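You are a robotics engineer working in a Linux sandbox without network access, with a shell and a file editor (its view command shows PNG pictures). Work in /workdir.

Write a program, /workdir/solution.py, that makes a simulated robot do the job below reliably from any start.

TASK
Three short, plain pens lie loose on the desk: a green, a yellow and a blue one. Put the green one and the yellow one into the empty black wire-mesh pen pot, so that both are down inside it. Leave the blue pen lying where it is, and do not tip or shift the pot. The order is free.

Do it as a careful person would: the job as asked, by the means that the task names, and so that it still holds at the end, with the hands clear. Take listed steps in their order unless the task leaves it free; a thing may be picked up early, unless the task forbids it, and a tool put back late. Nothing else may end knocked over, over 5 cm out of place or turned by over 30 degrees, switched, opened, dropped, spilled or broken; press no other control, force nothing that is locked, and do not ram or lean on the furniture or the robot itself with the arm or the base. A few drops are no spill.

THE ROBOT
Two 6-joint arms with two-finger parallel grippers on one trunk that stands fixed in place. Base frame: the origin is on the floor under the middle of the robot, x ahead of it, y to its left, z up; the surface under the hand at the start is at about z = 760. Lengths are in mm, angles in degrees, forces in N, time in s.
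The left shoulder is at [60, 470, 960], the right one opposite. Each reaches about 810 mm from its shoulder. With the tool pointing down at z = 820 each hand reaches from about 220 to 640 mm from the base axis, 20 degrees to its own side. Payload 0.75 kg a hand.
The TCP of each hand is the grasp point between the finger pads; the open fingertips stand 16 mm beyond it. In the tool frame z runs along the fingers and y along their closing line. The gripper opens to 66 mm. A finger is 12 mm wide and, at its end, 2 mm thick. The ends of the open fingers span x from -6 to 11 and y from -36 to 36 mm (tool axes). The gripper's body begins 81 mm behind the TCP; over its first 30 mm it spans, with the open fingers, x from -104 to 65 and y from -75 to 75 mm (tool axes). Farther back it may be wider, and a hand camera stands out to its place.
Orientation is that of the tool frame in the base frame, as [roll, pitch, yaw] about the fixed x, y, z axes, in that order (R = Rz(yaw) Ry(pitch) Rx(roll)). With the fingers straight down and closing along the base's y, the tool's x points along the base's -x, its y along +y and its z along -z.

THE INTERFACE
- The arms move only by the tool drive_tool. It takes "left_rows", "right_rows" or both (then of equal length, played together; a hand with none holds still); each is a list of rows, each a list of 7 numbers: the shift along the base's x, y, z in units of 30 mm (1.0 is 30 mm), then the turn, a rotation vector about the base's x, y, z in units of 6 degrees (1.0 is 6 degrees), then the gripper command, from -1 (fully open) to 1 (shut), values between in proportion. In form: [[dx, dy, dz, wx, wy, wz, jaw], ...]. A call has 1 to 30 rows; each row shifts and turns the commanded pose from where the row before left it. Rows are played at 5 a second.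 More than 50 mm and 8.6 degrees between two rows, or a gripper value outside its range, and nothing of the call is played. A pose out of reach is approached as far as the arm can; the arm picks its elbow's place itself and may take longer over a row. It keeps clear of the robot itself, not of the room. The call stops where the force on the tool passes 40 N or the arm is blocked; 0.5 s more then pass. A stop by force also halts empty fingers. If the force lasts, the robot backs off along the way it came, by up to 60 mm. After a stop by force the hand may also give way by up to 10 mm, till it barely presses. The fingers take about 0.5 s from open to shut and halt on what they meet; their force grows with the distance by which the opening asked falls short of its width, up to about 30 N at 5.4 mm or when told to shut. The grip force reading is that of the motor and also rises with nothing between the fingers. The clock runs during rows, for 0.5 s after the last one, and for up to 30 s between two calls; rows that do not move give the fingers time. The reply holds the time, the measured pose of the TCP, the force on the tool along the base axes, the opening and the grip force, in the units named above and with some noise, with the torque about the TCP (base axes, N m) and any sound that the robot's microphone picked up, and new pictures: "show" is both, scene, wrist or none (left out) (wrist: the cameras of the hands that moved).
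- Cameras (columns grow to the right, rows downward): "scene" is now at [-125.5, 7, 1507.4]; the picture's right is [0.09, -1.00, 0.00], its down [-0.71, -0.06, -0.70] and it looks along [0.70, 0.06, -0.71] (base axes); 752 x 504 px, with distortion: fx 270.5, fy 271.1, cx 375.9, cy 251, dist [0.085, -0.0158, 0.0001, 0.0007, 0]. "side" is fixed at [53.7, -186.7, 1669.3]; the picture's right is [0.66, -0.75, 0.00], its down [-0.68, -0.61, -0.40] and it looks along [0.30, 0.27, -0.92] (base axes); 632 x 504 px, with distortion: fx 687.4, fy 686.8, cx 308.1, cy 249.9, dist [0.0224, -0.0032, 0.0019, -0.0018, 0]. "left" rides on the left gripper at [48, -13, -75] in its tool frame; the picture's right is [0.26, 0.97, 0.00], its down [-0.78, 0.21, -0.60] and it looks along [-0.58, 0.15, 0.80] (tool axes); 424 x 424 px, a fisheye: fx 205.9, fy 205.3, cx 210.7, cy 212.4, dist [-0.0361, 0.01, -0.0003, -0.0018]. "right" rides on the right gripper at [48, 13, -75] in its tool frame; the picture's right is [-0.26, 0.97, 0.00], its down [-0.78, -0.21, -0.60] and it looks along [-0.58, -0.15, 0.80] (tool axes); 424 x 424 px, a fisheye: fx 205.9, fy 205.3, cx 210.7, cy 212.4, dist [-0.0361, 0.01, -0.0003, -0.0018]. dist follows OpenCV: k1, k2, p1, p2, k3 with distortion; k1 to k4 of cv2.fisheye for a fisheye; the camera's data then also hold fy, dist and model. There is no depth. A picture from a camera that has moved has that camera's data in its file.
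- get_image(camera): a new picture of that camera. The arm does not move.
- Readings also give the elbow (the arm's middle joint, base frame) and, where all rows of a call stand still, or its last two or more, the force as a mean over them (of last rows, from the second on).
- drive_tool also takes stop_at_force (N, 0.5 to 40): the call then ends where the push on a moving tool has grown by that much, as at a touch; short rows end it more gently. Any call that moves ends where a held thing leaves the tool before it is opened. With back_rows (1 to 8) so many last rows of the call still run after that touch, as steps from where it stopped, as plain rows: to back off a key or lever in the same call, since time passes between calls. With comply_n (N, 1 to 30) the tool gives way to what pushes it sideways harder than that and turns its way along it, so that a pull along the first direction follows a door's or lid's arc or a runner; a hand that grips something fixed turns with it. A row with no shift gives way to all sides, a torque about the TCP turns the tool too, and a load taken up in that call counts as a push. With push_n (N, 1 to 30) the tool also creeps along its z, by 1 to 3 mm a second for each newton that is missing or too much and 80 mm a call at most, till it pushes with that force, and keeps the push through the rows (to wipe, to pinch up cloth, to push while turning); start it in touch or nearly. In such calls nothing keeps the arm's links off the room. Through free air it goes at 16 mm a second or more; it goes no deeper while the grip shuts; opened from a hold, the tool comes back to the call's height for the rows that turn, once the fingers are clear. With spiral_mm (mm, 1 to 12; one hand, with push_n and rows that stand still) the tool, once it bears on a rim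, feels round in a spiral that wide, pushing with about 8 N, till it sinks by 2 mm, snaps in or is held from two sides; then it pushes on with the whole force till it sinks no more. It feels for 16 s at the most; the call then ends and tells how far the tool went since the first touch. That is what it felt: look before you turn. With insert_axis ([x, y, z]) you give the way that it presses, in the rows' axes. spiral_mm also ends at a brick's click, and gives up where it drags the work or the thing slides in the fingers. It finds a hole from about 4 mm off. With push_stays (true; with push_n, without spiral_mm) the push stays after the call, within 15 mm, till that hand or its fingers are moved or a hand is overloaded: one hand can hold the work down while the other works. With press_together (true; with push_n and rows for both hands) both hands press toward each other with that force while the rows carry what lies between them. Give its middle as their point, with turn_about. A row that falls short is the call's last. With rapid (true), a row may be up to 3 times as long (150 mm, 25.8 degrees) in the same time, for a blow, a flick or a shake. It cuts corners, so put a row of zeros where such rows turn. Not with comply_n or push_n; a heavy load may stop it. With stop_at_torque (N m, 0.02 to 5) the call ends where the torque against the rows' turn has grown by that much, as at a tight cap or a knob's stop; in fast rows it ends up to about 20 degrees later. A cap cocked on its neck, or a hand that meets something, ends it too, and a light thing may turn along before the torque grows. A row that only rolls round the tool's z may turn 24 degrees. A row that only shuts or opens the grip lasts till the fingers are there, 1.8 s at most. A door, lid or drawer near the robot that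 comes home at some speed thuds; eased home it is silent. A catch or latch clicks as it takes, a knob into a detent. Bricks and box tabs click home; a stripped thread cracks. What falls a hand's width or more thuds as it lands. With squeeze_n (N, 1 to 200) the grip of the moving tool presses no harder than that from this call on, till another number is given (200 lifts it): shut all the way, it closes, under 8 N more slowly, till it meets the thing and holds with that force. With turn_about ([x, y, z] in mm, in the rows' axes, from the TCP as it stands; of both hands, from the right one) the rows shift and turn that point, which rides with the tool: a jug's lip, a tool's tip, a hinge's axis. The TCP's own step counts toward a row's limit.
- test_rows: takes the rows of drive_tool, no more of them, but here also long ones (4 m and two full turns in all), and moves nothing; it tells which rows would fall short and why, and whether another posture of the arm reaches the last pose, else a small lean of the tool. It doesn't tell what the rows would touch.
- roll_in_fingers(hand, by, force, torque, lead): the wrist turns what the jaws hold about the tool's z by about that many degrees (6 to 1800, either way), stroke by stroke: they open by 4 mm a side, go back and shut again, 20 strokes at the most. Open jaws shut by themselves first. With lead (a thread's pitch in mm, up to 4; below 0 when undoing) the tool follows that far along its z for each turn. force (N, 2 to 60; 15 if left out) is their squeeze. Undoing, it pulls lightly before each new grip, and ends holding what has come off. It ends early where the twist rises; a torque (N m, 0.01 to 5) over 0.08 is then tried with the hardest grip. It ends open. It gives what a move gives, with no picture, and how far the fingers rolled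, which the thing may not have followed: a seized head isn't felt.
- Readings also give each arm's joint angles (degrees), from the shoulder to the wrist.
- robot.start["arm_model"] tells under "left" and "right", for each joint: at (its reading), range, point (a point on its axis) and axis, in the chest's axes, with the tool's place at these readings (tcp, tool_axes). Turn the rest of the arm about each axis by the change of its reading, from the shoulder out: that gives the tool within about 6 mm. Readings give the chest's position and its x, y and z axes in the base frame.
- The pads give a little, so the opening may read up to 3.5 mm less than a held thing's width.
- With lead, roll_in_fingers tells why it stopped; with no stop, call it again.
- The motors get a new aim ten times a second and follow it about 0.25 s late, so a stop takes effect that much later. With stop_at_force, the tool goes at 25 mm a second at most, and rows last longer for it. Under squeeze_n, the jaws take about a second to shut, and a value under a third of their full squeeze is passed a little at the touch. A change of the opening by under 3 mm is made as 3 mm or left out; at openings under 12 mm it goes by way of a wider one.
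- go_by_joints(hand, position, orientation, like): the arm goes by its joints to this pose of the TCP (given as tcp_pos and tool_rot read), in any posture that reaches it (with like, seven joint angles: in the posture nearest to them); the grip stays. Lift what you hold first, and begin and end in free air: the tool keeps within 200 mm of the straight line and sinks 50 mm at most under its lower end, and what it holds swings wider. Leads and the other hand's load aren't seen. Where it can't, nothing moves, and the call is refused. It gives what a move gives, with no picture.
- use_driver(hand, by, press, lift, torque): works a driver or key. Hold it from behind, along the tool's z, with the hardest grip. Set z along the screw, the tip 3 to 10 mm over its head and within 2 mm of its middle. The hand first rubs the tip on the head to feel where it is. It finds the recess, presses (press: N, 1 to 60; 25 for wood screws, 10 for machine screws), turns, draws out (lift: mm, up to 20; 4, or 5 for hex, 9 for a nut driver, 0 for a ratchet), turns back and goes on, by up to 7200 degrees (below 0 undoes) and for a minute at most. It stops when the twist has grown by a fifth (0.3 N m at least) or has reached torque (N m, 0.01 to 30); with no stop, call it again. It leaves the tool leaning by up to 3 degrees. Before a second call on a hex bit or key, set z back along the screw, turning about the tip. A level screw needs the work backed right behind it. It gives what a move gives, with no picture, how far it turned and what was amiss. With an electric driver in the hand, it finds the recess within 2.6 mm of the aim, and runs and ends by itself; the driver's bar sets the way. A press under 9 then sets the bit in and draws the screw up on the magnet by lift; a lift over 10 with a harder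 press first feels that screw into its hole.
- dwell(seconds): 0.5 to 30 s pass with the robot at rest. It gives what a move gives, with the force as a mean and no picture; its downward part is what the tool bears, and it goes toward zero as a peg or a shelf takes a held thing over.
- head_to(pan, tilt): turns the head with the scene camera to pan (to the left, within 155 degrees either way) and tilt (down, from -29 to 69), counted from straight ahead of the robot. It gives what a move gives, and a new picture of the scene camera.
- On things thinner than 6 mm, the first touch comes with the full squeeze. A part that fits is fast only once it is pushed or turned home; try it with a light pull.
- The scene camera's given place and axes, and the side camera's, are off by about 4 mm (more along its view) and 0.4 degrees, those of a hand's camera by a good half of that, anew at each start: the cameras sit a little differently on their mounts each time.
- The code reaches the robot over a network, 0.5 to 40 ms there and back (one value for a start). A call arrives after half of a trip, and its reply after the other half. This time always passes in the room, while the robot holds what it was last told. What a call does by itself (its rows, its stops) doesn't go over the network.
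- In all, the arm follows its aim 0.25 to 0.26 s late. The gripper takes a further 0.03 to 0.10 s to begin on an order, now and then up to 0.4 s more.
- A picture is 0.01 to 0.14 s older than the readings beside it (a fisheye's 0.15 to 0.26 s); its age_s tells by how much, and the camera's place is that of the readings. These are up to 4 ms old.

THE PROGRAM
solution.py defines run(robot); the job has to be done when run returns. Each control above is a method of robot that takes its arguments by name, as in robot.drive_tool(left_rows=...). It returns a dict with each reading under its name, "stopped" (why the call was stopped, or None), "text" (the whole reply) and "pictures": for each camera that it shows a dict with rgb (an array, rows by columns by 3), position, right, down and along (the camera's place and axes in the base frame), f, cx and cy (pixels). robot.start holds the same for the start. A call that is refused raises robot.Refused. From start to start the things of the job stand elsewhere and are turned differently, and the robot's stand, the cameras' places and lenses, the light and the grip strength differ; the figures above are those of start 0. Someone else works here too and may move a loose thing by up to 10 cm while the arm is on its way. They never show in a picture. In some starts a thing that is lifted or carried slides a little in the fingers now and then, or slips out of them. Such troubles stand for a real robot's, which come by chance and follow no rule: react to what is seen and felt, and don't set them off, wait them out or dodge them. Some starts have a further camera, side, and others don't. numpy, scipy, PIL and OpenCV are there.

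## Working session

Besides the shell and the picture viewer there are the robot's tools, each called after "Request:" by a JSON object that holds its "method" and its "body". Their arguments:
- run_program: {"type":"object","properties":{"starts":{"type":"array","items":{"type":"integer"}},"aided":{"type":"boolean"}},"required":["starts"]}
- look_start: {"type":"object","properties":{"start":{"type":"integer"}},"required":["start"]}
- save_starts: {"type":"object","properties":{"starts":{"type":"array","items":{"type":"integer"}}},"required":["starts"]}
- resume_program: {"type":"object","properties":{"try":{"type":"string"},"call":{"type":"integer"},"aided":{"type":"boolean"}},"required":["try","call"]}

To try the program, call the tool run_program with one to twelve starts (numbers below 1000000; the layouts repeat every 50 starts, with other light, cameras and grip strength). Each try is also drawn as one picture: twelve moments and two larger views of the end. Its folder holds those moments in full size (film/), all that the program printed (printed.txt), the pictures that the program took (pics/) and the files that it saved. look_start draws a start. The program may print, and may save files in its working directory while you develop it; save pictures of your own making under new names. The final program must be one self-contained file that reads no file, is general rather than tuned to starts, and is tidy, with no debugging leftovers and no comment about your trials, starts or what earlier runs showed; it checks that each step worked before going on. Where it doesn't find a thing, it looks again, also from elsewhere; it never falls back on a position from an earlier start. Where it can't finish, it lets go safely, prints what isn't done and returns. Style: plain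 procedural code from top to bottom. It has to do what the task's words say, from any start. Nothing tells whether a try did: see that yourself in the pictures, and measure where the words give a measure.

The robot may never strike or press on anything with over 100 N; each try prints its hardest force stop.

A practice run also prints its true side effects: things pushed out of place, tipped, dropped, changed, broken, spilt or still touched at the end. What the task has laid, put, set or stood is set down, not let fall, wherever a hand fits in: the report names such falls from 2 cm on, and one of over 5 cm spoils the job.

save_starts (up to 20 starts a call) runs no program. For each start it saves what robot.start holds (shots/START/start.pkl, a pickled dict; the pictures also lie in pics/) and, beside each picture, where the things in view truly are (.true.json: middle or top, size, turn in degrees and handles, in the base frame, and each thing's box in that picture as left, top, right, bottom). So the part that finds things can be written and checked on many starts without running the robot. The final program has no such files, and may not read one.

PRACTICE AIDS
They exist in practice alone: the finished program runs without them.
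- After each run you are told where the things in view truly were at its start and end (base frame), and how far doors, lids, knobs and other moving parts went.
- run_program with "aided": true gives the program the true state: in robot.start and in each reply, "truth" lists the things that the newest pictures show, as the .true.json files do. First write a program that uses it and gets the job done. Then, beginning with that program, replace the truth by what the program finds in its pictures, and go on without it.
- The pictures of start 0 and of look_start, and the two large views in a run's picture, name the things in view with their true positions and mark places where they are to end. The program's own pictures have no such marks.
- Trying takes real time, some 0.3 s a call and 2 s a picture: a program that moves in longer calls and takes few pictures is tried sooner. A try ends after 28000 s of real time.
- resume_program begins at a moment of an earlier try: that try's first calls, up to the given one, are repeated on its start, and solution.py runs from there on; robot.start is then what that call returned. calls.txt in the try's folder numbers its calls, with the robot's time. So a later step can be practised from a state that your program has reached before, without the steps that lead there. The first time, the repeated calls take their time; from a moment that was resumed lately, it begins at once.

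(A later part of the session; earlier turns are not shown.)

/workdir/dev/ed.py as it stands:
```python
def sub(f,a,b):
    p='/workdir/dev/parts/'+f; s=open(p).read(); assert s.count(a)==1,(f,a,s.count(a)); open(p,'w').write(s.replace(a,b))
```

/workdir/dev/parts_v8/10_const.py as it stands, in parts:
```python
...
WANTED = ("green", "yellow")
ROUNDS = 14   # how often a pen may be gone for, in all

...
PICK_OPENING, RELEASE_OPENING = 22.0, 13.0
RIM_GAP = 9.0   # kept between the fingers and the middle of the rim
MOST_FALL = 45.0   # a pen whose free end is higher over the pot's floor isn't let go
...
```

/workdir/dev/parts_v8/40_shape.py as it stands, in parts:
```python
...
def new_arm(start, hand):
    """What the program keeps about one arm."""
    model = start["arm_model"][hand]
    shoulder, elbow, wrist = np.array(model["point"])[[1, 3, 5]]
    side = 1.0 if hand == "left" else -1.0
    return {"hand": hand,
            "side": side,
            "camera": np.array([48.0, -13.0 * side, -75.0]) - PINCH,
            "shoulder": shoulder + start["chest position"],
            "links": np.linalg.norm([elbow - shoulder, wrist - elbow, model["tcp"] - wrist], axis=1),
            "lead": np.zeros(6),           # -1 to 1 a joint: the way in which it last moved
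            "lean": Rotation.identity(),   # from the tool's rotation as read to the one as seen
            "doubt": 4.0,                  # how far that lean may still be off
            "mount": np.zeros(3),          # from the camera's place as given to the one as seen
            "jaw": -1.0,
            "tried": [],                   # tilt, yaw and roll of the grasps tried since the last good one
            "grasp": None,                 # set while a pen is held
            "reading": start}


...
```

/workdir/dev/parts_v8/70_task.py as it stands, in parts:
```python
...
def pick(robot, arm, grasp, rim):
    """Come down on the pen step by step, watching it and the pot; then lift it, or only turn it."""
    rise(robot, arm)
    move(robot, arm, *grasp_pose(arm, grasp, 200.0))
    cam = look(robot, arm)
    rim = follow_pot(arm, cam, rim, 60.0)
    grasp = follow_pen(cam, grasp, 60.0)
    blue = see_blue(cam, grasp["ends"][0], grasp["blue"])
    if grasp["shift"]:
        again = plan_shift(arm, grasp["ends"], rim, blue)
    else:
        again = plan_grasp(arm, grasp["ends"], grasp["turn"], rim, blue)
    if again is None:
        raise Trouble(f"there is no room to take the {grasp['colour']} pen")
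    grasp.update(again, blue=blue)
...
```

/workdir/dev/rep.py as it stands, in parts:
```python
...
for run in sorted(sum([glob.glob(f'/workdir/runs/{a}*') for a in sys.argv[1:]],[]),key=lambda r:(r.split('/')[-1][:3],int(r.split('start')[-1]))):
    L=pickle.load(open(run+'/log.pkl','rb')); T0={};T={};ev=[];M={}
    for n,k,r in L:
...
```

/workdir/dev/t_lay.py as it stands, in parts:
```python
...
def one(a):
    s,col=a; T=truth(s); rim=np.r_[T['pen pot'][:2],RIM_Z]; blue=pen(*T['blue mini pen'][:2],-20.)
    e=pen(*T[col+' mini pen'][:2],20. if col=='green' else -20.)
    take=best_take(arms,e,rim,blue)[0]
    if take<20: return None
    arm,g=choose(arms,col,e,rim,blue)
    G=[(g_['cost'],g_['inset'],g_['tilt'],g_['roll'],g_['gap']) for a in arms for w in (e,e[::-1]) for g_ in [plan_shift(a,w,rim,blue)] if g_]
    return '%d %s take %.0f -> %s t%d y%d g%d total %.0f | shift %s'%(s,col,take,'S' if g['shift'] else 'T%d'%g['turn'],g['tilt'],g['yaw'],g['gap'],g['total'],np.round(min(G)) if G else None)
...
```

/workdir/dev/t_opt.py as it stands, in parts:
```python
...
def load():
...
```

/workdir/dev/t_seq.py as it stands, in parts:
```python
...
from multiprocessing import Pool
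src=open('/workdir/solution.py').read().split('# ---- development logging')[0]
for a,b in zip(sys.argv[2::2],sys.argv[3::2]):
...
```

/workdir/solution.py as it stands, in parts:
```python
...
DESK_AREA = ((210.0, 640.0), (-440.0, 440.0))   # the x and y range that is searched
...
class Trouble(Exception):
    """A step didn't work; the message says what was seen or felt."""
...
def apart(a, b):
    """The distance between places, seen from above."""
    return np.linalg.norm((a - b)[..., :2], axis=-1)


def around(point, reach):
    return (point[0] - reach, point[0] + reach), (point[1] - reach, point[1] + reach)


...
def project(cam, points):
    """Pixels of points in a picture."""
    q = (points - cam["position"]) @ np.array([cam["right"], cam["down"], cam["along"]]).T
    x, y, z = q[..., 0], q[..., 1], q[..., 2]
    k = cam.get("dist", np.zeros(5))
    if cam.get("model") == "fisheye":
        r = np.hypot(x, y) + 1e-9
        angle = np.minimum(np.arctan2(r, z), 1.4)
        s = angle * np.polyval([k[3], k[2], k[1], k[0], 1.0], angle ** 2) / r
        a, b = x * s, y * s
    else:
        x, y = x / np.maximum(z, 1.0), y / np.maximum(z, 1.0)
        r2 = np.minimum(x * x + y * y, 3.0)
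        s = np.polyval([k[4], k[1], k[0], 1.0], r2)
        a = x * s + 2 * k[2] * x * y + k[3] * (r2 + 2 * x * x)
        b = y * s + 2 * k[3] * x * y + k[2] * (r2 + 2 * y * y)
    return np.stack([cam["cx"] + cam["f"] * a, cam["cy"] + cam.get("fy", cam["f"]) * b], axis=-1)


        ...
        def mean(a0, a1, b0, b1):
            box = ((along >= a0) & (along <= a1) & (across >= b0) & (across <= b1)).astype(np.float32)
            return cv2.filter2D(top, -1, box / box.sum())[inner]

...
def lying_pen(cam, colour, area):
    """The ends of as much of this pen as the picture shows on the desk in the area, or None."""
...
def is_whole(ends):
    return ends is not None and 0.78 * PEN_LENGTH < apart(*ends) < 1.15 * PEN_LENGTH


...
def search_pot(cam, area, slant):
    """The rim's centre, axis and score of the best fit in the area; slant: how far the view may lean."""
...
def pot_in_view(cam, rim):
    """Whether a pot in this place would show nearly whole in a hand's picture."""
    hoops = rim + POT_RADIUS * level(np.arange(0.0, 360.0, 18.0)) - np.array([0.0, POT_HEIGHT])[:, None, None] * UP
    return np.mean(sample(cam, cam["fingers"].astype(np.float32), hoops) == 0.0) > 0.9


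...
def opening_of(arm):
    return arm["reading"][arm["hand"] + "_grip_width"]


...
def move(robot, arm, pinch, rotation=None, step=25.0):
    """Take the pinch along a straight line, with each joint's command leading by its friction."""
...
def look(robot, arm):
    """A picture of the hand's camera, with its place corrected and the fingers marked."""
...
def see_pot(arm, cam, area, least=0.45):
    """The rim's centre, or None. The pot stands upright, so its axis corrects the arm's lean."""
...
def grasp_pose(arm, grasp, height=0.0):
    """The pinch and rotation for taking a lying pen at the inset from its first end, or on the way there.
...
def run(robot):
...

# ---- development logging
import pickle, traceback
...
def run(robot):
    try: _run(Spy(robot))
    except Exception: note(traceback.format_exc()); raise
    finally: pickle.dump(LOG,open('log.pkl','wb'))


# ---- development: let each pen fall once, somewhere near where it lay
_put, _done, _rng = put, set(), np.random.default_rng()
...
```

View /workdir/dev/s109.png

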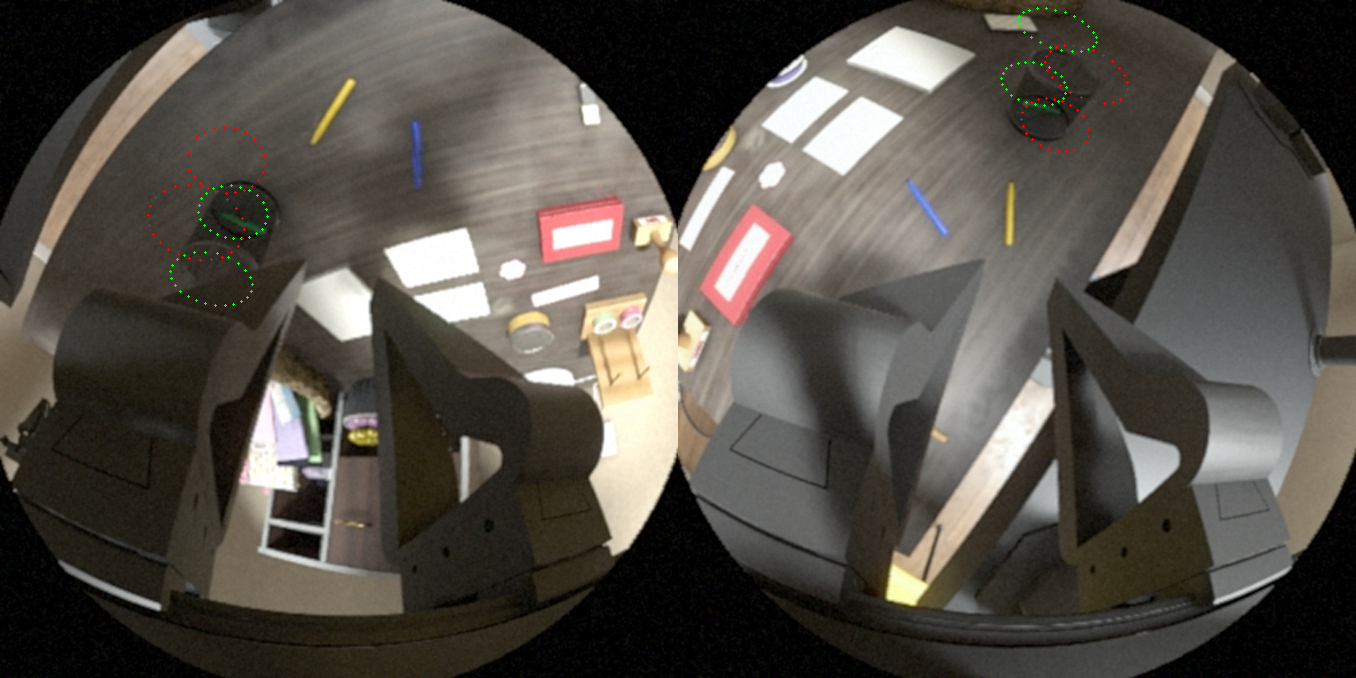

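```bash
cd /workdir && cat > dev/replay.py <<'E'
import sys,pickle,copy,numpy as np
run_dir=sys.argv[1]
src=open(run_dir+'/solution.py').read()
a=src.index('# ---- development logging'); extra=src[src.index('# ---- development: '):] if '# ---- development: ' in src else ''
def note(*a): pass
def note_gap(g,gap): g['gap']=gap
exec(src[:a])
L=pickle.load(open(run_dir+'/log.pkl','rb'))
class Fake:
    Refused=KeyError
    def __init__(s): s.start=L[0][2]; s.it=iter([x for x in L[1:] if x[0]!='note']); s.last=None
    def __getattr__(s,n):
        def g(**k):
            m,kk,r=next(s.it); assert m==n,(m,n); s.last=r; return copy.deepcopy(r)
        return g
np.set_printoptions(precision=1,suppress=True)
R=Fake()
if 'DROP' in extra:
    _put,_done=put,set()
    def put(robot,arms,arm,rim):
        c=arm['grasp']['colour']
        if c in _done: return _put(robot,arms,arm,rim)
        _done.add(c)
        while True:
            arm['reading']=robot.drive_tool()
            if opening_of(arm)>15: break
        arm['jaw']=1-22/33; arm['grasp']=None; raise Trouble('DROP')
_fp=follow_pot
def follow_pot(arm,cam,rim,slack):
    if slack>=60:
        T={t['name']:np.array(t['centre']) for t in R.last['truth'] if 'centre' in t}
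        out=[]
        for d in (arm['doubt'],4.0,7.0):
            a,c=dict(arm,doubt=d),dict(cam)
            sc=search_pot(c,around(rim,130.),d)[2]; s=see_pot(a,c,around(rim,130.),0.)
            b=lying_pen(c,'blue',DESK_AREA); 
            out.append('d%.1f s%.2f off%.0f lean%.1f %s'%(d,sc,apart(s,rim),np.degrees((a['lean']*arm['lean'].inv()).magnitude()),'rel%.0f'%apart(s-b.mean(0),T['pen pot']-T['blue mini pen']) if is_whole(b) and 'pen pot' in T and 'blue mini pen' in T else ''))
        print('dist%.0f exp%d'%(np.linalg.norm(cam['position']-rim),pot_in_view(cam,rim)),*out,sep=' | ',flush=True)
    return _fp(arm,cam,rim,slack)
run(R)
E
export OMP_NUM_THREADS=1 OPENBLAS_NUM_THREADS=1; (timeout 560 python3 dev/replay.py runs/049_start109 > /tmp/a.txt 2>&1 & timeout 560 python3 dev/replay.py runs/049_start107 > /tmp/b.txt 2>&1; wait); cat /tmp/a.txt /tmp/b.txt | cut -c1-200
```

```text
dist326 exp1 | d1.5 s0.89 off6 lean1.1  | d4.0 s0.89 off5 lean1.5  | d7.0 s0.89 off5 lean1.4 rel21
Looking again: DROP.
dist292 exp1 | d1.5 s0.58 off24 lean2.5 rel15 | d4.0 s0.62 off20 lean3.6 rel16 | d7.0 s0.62 off20 lean3.5 rel16
Looking again: DROP.
dist366 exp1 | d1.5 s0.92 off7 lean1.6  | d4.0 s0.93 off6 lean2.3  | d7.0 s0.94 off6 lean2.3 
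dist277 exp1 | d1.5 s0.71 off12 lean3.4 rel14 | d4.0 s0.76 off11 lean3.8 rel14 | d7.0 s0.76 off11 lean3.8 rel14
dist309 exp0 | d1.5 s0.21 off196 lean1.2 rel192 | d4.0 s0.22 off165 lean2.3 rel164 | d7.0 s0.27 off130 lean10.2 rel92
dist374 exp1 | d1.5 s0.39 off67 lean2.7 rel31 | d4.0 s0.51 off19 lean4.8 rel9 | d7.0 s0.42 off67 lean3.4 rel31
Looking again: the pot isn't seen where it was.
dist377 exp1 | d1.5 s0.49 off62 lean2.1 rel26 | d4.0 s0.58 off20 lean4.2 rel9 | d7.0 s0.51 off64 lean2.6 rel27
Looking again: the pot isn't seen where it was.
dist375 exp1 | d1.5 s0.41 off65 lean2.7 rel29 | d4.0 s0.45 off67 lean3.4 rel28 | d7.0 s0.46 off39 lean3.6 rel15
Looking again: the pot isn't seen where it was.
dist376 exp1 | d1.5 s0.44 off63 lean2.6 rel27 | d4.0 s0.56 off20 lean4.6 rel9 | d7.0 s0.53 off22 lean4.7 rel7
Looking again: the pot isn't seen where it was.
dist374 exp1 | d1.5 s0.61 off22 lean3.7 rel9 | d4.0 s0.66 off20 lean4.4 rel10 | d7.0 s0.67 off21 lean4.4 rel10
Done: the green and the yellow pen are in the pot.
dist314 exp1 | d1.5 s0.87 off12 lean0.4  | d4.0 s0.87 off12 lean0.4  | d7.0 s0.87 off12 lean0.2 
Looking again: DROP.
dist277 exp1 | d1.5 s0.75 off6 lean0.4 rel10 | d4.0 s0.75 off6 lean0.5 rel10 | d7.0 s0.75 off6 lean0.4 rel10
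Looking again: DROP.
dist326 exp0 | d1.5 s0.22 off194 lean1.0  | d4.0 s0.17 off206 lean4.3  | d7.0 s0.25 off205 lean5.8 
dist244 exp0 | d1.5 s0.39 off143 lean1.4 rel134 | d4.0 s0.40 off142 lean2.5 rel129 | d7.0 s0.42 off128 lean5.8 rel104
dist244 exp0 | d1.5 s0.21 off181 lean1.2  | d4.0 s0.22 off183 lean1.6  | d7.0 s0.26 off190 lean11.2 
dist280 exp1 | d1.5 s0.76 off6 lean1.2 rel10 | d4.0 s0.76 off6 lean1.4 rel10 | d7.0 s0.76 off6 lean1.3 rel10
dist373 exp1 | d1.5 s0.75 off4 lean1.8 rel6 | d4.0 s0.76 off5 lean2.3 rel6 | d7.0 s0.77 off5 lean2.3 rel6
Done: the green and the yellow pen are in the pot.
```

```bash
cd /workdir && python3 - <<'E'
exec(open('dev/ed.py').read())
sub('70_task.py','''    move(robot, arm, *grasp_pose(arm, grasp, 200.0))
    cam = look(robot, arm)
''','''    move(robot, arm, *grasp_pose(arm, grasp, 200.0))
    arm["doubt"] = LEAN_DOUBT   # the tool leans another way in this posture
    cam = look(robot, arm)
''')
sub('40_shape.py','''            "doubt": 4.0,                  # how far''','''            "doubt": LEAN_DOUBT,           # how far''')
sub('10_const.py','''RIM_GAP = 9.0 ''','''LEAN_DOUBT = 4.0   # about how far the tool's true rotation is from the one that is read
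RIM_GAP = 9.0 ''')
sub('10_const.py','ROUNDS = 14 ','ROUNDS = 16 ')
E
sh dev/clean.sh; sed -n '/^# -* planning/,$p' solution.py
```

```text
1002
9:Lengths are in mm, angles in degrees, places in the base frame unless noted.
# ---------------------------------------------------------------- planning

PLATFORM_X, PLATFORM_Z = 181.0, 832.0   # the robot keeps its hands out of what is nearer and lower
FREE_X = (290.0, 480.0)                 # the strip between the desk's edge and its crowded far side
SHIFT_COST = 22.0                       # of laying a pen elsewhere and taking it anew


def clearance(points, rim, blue):
    """How far each point is from the pot and, if its ends are known, from the blue pen."""
    gaps = np.hypot(np.maximum(apart(points, rim) - POT_RADIUS, 0.0), np.maximum(points[:, 2] - RIM_Z, 0.0))
    if blue is not None:
        to_blue = np.linalg.norm(points[:, None] - np.linspace(*blue, 17), axis=2).min(axis=1)
        gaps = np.minimum(gaps, to_blue - PEN_RADIUS)
    return gaps


def grasp_pose(arm, grasp, height=0.0):
    """The pinch and rotation for taking a lying pen at the inset from its first end, or on the way there.

    The last stretch follows the camera's line of sight, so the pen shows between the
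    fingertips. Higher up, the hand stays back so that its fingers don't hide the pen.
    """
    near, far = grasp["ends"]
    heading = heading_of(far - near) + grasp["yaw"]
    rotation = tool_rotation(heading, grasp["tilt"], grasp["roll"])
    backs = np.r_[0.0, np.array([22.0, 48.0, 100.0]) + max(grasp["inset"] - 25.0, 0.0)]
    low, back = min(height, 60.0), np.interp(height, [20.0, 60.0, 120.0, 200.0], backs)
    way = low * sight_line(arm, rotation) + (height - low) * UP - back * level(heading)
    return near + grasp["inset"] * unit(far - near) + way, rotation


def turned(ends, turn):
    """Where a pen lies once its first end is drawn round by this angle. The other end stays."""
    near, far = ends
    return np.array([far + apart(near, far) * level(heading_of(near - far) + turn), far])


def sweep_of(grasp):
    """The step along the desk with which the open fingers turn a pen, their play included."""
    near, far = grasp["ends"]
    step = (turned(grasp["ends"], grasp["turn"])[0] - near) * (1.0 - grasp["inset"] / apart(near, far))
    return step + (grasp["opening"] / 2 - PEN_RADIUS) * unit(step)


def new_grasp(ends, inset, tilt, roll, yaw=0.0, turn=0.0, shift=False):
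    """A way to get at a lying pen: to put it in the pot, to turn it on the desk or to shift it elsewhere.

    The yaw is the hand's heading counted from the pen's. A pen that lies across the fingers needs them wider.
    """
    return {"ends": ends, "inset": inset, "tilt": tilt, "roll": roll, "yaw": yaw, "turn": turn, "shift": shift,
            "opening": PICK_OPENING + 0.3 * max(abs(yaw) - 30.0, 0.0)}


def likeness(arm, tilt, yaw, roll):
    """A cost for being like the grasps that haven't worked."""
    return sum(max(4.0 - np.linalg.norm(other - [tilt, yaw, roll]) / 4, 0.0) for other in arm["tried"])


def risk_of(arm, grasp, rim, blue):
    """A cost for how near a grasp comes to other things and to the joints' ends; infinite if too near."""
    ends, body = grasp["ends"], hand_points(grasp["opening"])
    pinch, rotation = grasp_pose(arm, grasp)
    way = [grasp_pose(arm, grasp, height)[0] for height in (200.0, 90.0, 60.0, 40.0, 20.0, -6.0)]
    if grasp["turn"]:
        way += [pinch + part * sweep_of(grasp) for part in (0.5, 1.0)]
        pen = np.vstack([np.linspace(*turned(ends, part * grasp["turn"]), 8)[:5] for part in (0.5, 1.0)])
    else:   # the pen swings into line as the fingers shut
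        pen = pinch + np.linspace(25.0, 70.0, 4)[:, None] * level(heading_of(ends[1] - ends[0]) + grasp["yaw"])
    way = np.array(way + [np.r_[way[-1][:2], CARRY_Z]])
    as_seen = way[:, None] + rotation.apply(body)
    as_read = way[:, None] + (arm["lean"].inv() * rotation).apply(body)
    doubt = 0.05 * np.linalg.norm(body, axis=1)   # the tool's lean is known only roughly
    gap = min(np.min([clearance(points, rim, blue) - doubt for points in as_seen]),
              as_read[as_read[..., 2] < PLATFORM_Z, 0].min() - PLATFORM_X)
    if grasp["turn"] or grasp["yaw"]:
        gap = min(gap, clearance(pen, rim, blue).min() - PEN_RADIUS)
    if gap < 3.0:
        return np.inf
    beyond = as_seen[-1, :, 0].max() - ends[:, 0].max()   # the desk's far side is crowded
    worst = max(strain(arm, place, rotation) for place in way)
    return max(18.0 - gap, 0.0) ** 2 / 8 + max(beyond - 40.0, 0.0) / 6 + worst


def plan_grasp(arm, ends, turn, rim, blue):
    """The least awkward way to take a pen by its first end or, with a turn, to draw that end round; or None."""
    if turn and turned(ends, turn)[0, 0] > max(ends[0, 0], FREE_X[1]):
        return None
    best, widest = None, 50.0 if turn else 10.0
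    yaws = sorted(np.arange(-widest, widest + 1.0, 10.0), key=abs)
    for tilt, yaw, roll in itertools.product((38.0, 32.0, 26.0, 20.0, 12.0), yaws, (0.0, -8.0, 8.0)):
        across = max(abs(yaw), abs(yaw - turn))
        wedge = np.sin(np.radians(across)) / np.tan(np.radians(73.0 - tilt))   # a sloping finger rides on the pen
        cost = (4.0 + abs(turn) / 10 if turn else 0.6 * (38.0 - tilt)) + 20.0 * wedge ** 2 + (roll / 4) ** 2
        cost += likeness(arm, tilt, yaw, roll)
        if across > widest or (best and cost >= best["cost"]):
            continue
        grasp = new_grasp(ends, 11.0 + abs(yaw) / 4 if turn else 9.0, tilt, roll, yaw, turn)
        cost += risk_of(arm, grasp, rim, blue)
        if cost < (best["cost"] if best else np.inf):
            best = dict(grasp, cost=cost)
    return best


def plan_shift(arm, ends, rim, blue):
    """The least awkward way to take a pen anywhere along its length, only to lay it elsewhere; or None."""
    best = None
    for inset, tilt, roll in itertools.product((25.0, 15.0, 35.0, 45.0, 55.0), (12.0, 24.0, 0.0), (0.0, -8.0, 8.0)):
        grasp = new_grasp(ends, inset, tilt, roll, shift=True)
        cost = inset / 10 + (roll / 4) ** 2 + likeness(arm, tilt, 0.0, roll) + risk_of(arm, grasp, rim, blue)
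        if cost < (best["cost"] if best else np.inf):
            best = dict(grasp, cost=cost)
    return best


def lift_over(points, radius, gap):
    """For each row of points: the lift that keeps them gap from a level ring round the origin."""
    room = gap ** 2 - (apart(points, 0.0) - radius) ** 2
    return np.where(room > 0, np.sqrt(np.abs(room)) - points[..., 2], -np.inf).max(axis=1)


def release_offset(heading, tilt, tip):
    """Where to let go, from the rim's centre, of a pen whose free end is at tip in the tool frame.

    The hand leans away from the heading and the pen back toward it. Both go straight
    down as deep as the fingers stay clear of the rim, and the pen of one that leans
    across the pot. The cost is the pen's fall, and more where it comes near the wall.
    """
    rotation = tool_rotation(heading, -tilt)
    shifts = np.arange(-24.0, 15.0)[:, None, None] * level(heading)
    body = rotation.apply(hand_points(RELEASE_OPENING)) + shifts
    pen = rotation.apply(np.linspace(tip, tip - PEN_LENGTH * unit(tip), 41)) + shifts
    pen_gap = MESH_RADIUS - PEN_RADIUS - apart(pen, 0.0).max(axis=1)
    height = np.maximum(lift_over(body, MESH_RADIUS, RIM_GAP),
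                        lift_over(pen, 0.0, 2 * PEN_RADIUS + 3.0) + LEANING_PEN_Z - RIM_Z)
    fall = height + pen[:, 0, 2] + POT_HEIGHT - 1.0
    cost = np.maximum(fall, 4.0) + np.maximum(RIM_GAP + 3.0 - pen_gap, 0.0) ** 2
    i = cost.argmin()
    return shifts[i, 0] + (height[i] + max(4.0 - fall[i], 0.0)) * UP, cost[i]


def plan_release(arm, rim, tip):
    """The heading and tilt that let the pen fall least, of those this arm reaches, or None."""
    heading, best = heading_of(arm["shoulder"] - rim), None
    for tilt in np.arange(5.0, 61.0, 5.0):
        offset, fall = release_offset(heading, tilt, tip)
        places = (rim + offset, np.r_[(rim + offset)[:2], CARRY_Z])
        cost = fall + max(strain(arm, place, tool_rotation(heading, -tilt)) for place in places)
        if fall < MOST_FALL - 3.0 and cost < (best["cost"] if best else np.inf):
            best = {"heading": heading, "tilt": tilt, "fall": fall, "cost": cost}
    return best


def best_take(arms, ends, rim, blue):
    """The cost, arm and grasp with which a pen is easiest to take and to put in."""
    best = (np.inf, None, None)
    for arm, way in itertools.product(arms, (ends, ends[::-1])):
        grasp = plan_grasp(arm, way, 0.0, rim, blue)
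        if grasp and grasp["cost"] < best[0]:
            tip = (PEN_LENGTH - grasp["inset"]) * level(86.0 - grasp["tilt"])[[1, 2, 0]]
            release = plan_release(arm, rim, tip)
            if release and grasp["cost"] + release["cost"] < best[0]:
                best = (grasp["cost"] + release["cost"], arm, grasp)
    return best


def places_beside(arm, rim):
    """Where this arm may lay a pen down."""
    return np.array([[FREE_X[0] + ahead, rim[1] + arm["side"] * aside, PEN_Z]
                     for aside in (130.0, 170.0) for ahead in (90.0, 40.0)])


def plan_place(arms, arm, rim, blue, other):
    """The held pen's grasp as it will be where the pen lies clear of the others and is easy to take."""
    best, half = (np.inf, arm["grasp"]), apart(*arm["grasp"]["ends"]) / 2
    for place, heading in itertools.product(places_beside(arm, rim), range(0, 360, 30)):
        ends = place + np.outer([-half, half], level(heading))
        grasp = dict(arm["grasp"], ends=ends)
        gap = min(clearance(np.linspace(*ends, 9), rim, pen).min() for pen in (blue, other))
        cost = max(50.0 - gap, 0.0) / 2 + risk_of(arm, grasp, rim, blue)
        if gap > 20.0 and cost < best[0]:
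            cost += np.clip(best_take(arms, ends, rim, blue)[0] - 15.0, 0.0, 50.0)
            if cost < best[0]:
                best = (cost, grasp)
    return best[1]


def choose(arms, colour, ends, rim, blue):
    """The arm and the grasp to begin with. A pen that lies awkwardly is first turned, or else laid elsewhere."""
    best = best_take(arms, ends, rim, blue)
    for turn, way, arm in itertools.product((25.0, -25.0, 50.0, -50.0), (ends, ends[::-1]), arms):
        if best[0] < 20.0:
            break
        grasp = plan_grasp(arm, way, turn, rim, blue)
        if grasp and grasp["cost"] < best[0]:
            cost = grasp["cost"] + best_take(arms, turned(way, turn), rim, blue)[0]
            if cost < best[0]:
                best = (cost, arm, grasp)
    for way, arm in itertools.product((ends, ends[::-1]), arms):
        grasp = plan_shift(arm, way, rim, blue) if best[0] > SHIFT_COST else None
        if grasp and grasp["cost"] + SHIFT_COST < best[0]:
            best = (grasp["cost"] + SHIFT_COST, arm, grasp)
    if best[0] == np.inf:
        raise Trouble(f"neither hand gets at the {colour} pen")
    return best[1], dict(best[2], colour=colour, blue=blue)


# ---------------------------------------------------------------- the job

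LOOKOUTS = [np.array([x, y, DESK_Z]) for y in (0.0, 220.0, -220.0) for x in (330.0, 480.0)]


def make_room(robot, arms, arm):
    for other in arms:
        if other is not arm:
            park(robot, other)


def find_pot(robot, arms, scene):
    """The rim's centre, and a hand's picture of the pot from above."""
    for spot, arm in itertools.product([search_pot(scene, DESK_AREA, 0.5)[0]] + LOOKOUTS, arms):
        make_room(robot, arms, arm)
        for _ in range(2):
            cam = look_at(robot, arm, spot)
            rim = see_pot(arm, cam, DESK_AREA) if cam else None
            if rim is None:
                break
            if apart(rim, spot) < 50.0:
                return rim, cam
            spot = rim
    raise Trouble("the pot isn't to be seen")


def see_blue(cam, spot, blue):
    """The blue pen's ends as seen now near a spot; as seen before if it doesn't show whole there."""
    ends = lying_pen(cam, "blue", around(spot, 150.0))
    return ends if blue is None or is_whole(ends) else blue


def find_pen(robot, arms, scene, colour, rim):
    """The pen's ends, the pot's rim and the blue pen's ends, as a hand sees them from over the pen."""
    blue = lying_pen(scene, "blue", DESK_AREA)
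    for first_spot in [search_pen(scene, tint_of(scene, colour), DESK_AREA)[0]] + LOOKOUTS:
        for arm in sorted(arms, key=lambda arm: apart(arm["shoulder"], first_spot)):
            make_room(robot, arms, arm)
            spot = first_spot
            for _ in range(2):
                cam = look_at(robot, arm, spot)
                if not cam:
                    break
                seen = see_pot(arm, cam, around(rim, 70.0), 0.55)
                ends = lying_pen(cam, colour, DESK_AREA)
                if ends is None:
                    break
                if is_whole(ends) and apart(ends.mean(axis=0), spot) < 60.0:
                    return ends, rim if seen is None else seen, see_blue(cam, spot, blue)
                spot = ends.mean(axis=0)
    raise Trouble(f"the {colour} pen isn't to be seen")


def follow_pen(cam, grasp, slack):
    """The grasp with the pen's ends as seen now, if they are still about where they were."""
    ends = lying_pen(cam, grasp["colour"], around(grasp["ends"].mean(axis=0), slack + 10.0))
    if is_whole(ends):
        near, far = grasp["ends"]
        for way, least in ((ends, 0.0), (ends[::-1], 13.0)):   # the point is no hold
            if apart(way, grasp["ends"]).max() < slack and (way[1] - way[0]) @ (far - near) > 0:
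                return dict(grasp, ends=way, inset=max(grasp["inset"], least))
    raise Trouble(f"the {grasp['colour']} pen isn't seen where it was")


def follow_pot(arm, cam, rim, slack):
    """The rim's centre as seen now, if the pot is still about where it was."""
    expected = pot_in_view(cam, rim)
    seen = see_pot(arm, cam, around(rim, 130.0), 0.45 if expected else 0.62)
    if seen is None and not expected:
        return rim
    if seen is None or apart(seen, rim) > slack:
        raise Trouble("the pot isn't seen where it was")
    return seen


def pick(robot, arm, grasp, rim):
    """Come down on the pen step by step, watching it and the pot; then lift it, or only turn it."""
    rise(robot, arm)
    move(robot, arm, *grasp_pose(arm, grasp, 200.0))
    arm["doubt"] = LEAN_DOUBT   # the tool leans another way in this posture
    cam = look(robot, arm)
    rim = follow_pot(arm, cam, rim, 60.0)
    grasp = follow_pen(cam, grasp, 60.0)
    blue = see_blue(cam, grasp["ends"][0], grasp["blue"])
    if grasp["shift"]:
        again = plan_shift(arm, grasp["ends"], rim, blue)
    else:
        again = plan_grasp(arm, grasp["ends"], grasp["turn"], rim, blue)
    if again is None:
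        raise Trouble(f"there is no room to take the {grasp['colour']} pen")
    grasp.update(again, blue=blue)
    set_jaws(robot, arm, grasp["opening"])
    arm["tried"].append(np.array([grasp["tilt"], grasp["yaw"], grasp["roll"]]))
    for height, slack in ((120.0, 30.0), (60.0, 20.0), (20.0, 15.0)):
        move(robot, arm, *grasp_pose(arm, grasp, height))
        cam = look(robot, arm)
        if height > 20.0:
            rim = follow_pot(arm, cam, rim, slack)
        grasp = follow_pen(cam, grasp, slack)
    settle(robot, arm, *grasp_pose(arm, grasp, 12.0), 25.0, 2.5)
    touch_desk(robot, arm)
    if grasp["turn"]:
        move(robot, arm, tool_pose(arm)[0] + sweep_of(grasp), step=4.0)
    else:
        for opening in (17.0, 13.5, 10.0, 6.5):   # little by little, so that the pen swings into line
            set_jaws(robot, arm, opening)
        if not grip(robot, arm):
            raise Trouble(f"the fingers have missed the {grasp['colour']} pen")
        arm["grasp"], arm["tried"] = grasp, []
    rise(robot, arm)


def put(robot, arms, arm, rim):
    """Lower the held pen into the pot step by step, watching both, and let go at the bottom."""
    cam = look_at(robot, arm, rim) or look(robot, arm)
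    tip = see_tip(arm, cam)
    rim = follow_pot(arm, cam, rim, 50.0)
    plan = plan_release(arm, rim, tip)
    if plan is None:
        lay_down(robot, arms, arm, rim)
        raise Trouble(f"the {arm['hand']} hand doesn't reach into the pot")
    rotation = tool_rotation(plan["heading"], -plan["tilt"])
    offset = release_offset(plan["heading"], plan["tilt"], tip)[0]
    for height, step, slack in ((95.0, 25.0, 28.0), (55.0, 12.0, 12.0), (22.0, 12.0, 8.0)):
        settle(robot, arm, rim + np.r_[offset[:2], max(height, offset[2] + 10.0)], rotation, step, 7.0)
        cam = look(robot, arm)
        seen = see_pot(arm, cam, around(rim, 130.0))
        if seen is None or apart(seen, rim) > slack:
            raise Trouble("the pot isn't seen where it was")
        rim = seen
        if height > 50.0:
            tip = see_tip(arm, cam)
            offset, cost = release_offset(plan["heading"], plan["tilt"], tip)
            if cost > plan["fall"] + 12.0:
                raise Trouble("the pen has slid in the fingers")
    move(robot, arm, rim + offset, rotation, 6.0)   # no correction here: the pen may rest on the other one
    if tool_pose(arm)[0][2] + rotation.apply(tip)[2] > rim[2] - POT_HEIGHT + MOST_FALL:
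        raise Trouble("the pen doesn't get down into the pot")
    set_jaws(robot, arm, RELEASE_OPENING)
    arm["grasp"] = None
    rise(robot, arm)


def lay_down(robot, arms, arm, rim):
    """Put the held pen on a free part of the desk beside the pot."""
    spot = places_beside(arm, rim).mean(axis=0)
    cam = look_at(robot, arm, spot) or look(robot, arm)
    seen = see_pot(arm, cam, around(rim, 130.0), 0.55)
    other = lying_pen(cam, next(colour for colour in WANTED if colour != arm["grasp"]["colour"]), around(spot, 120.0))
    grasp = plan_place(arms, arm, rim if seen is None else seen, see_blue(cam, spot, arm["grasp"]["blue"]), other)
    rise(robot, arm)
    for height in (200.0, 60.0, 15.0):
        move(robot, arm, *grasp_pose(arm, grasp, height))
    touch_desk(robot, arm)
    set_jaws(robot, arm, PICK_OPENING)
    arm["grasp"] = None
    rise(robot, arm)


def check_grip(robot, arm):
    """After a step that didn't work: keep a pen that is held firmly, and else open the fingers."""
    if arm["grasp"]:
        set_jaws(robot, arm, 0.0)
        if not holds_pen(arm):
            arm["grasp"] = None
            set_jaws(robot, arm, RELEASE_OPENING)


def run(robot):
    arms = [new_arm(robot.start, hand) for hand in ("left", "right")]
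    left_over, rim = list(WANTED), None
    try:
        for arm in arms:
            find_mount(robot, arm)
    except Trouble as trouble:
        print(f"Going on with the cameras' places as given: {trouble}.")

    for attempt in range(ROUNDS + 1):
        try:
            for arm in arms:
                check_grip(robot, arm)
                park(robot, arm)
            holder = next((arm for arm in arms if arm["grasp"]), None)
            scene = robot.head_to(pan=0.0, tilt=52.0)["pictures"]["scene"]
            rim, cam = find_pot(robot, arms if attempt % 2 else arms[::-1], scene)
            left_over = [colour for colour in WANTED
                         if (holder and holder["grasp"]["colour"] == colour) or not pen_in_pot(cam, colour, rim)]
            if not left_over or attempt == ROUNDS:
                break
            if holder:
                make_room(robot, arms, holder)
            else:
                colour = left_over[attempt % len(left_over)]
                ends, rim, blue = find_pen(robot, arms, scene, colour, rim)
                holder, grasp = choose(arms, colour, ends, rim, blue)
                make_room(robot, arms, holder)
                pick(robot, holder, grasp, rim)
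            if holder["grasp"] and holder["grasp"]["shift"]:
                lay_down(robot, arms, holder, rim)
            elif holder["grasp"]:
                put(robot, arms, holder, rim)
        except Trouble as trouble:
            print(f"Looking again: {trouble}.")

    for arm in arms:
        try:
            if arm["grasp"] and holds_pen(arm):
                lay_down(robot, arms, arm, rim)
            park(robot, arm)
        except Trouble as trouble:
            print(f"Not tidied up: {trouble}.")
    for colour in left_over:
        print(f"Not done: the {colour} pen isn't seen in the pot.")
    if not left_over:
        print("Done: the green and the yellow pen are in the pot.")
```

```bash
cd /workdir && cp solution.py dev/solution_050.py && cp -r dev/parts dev/parts_v9
```

```text
(no output)
```

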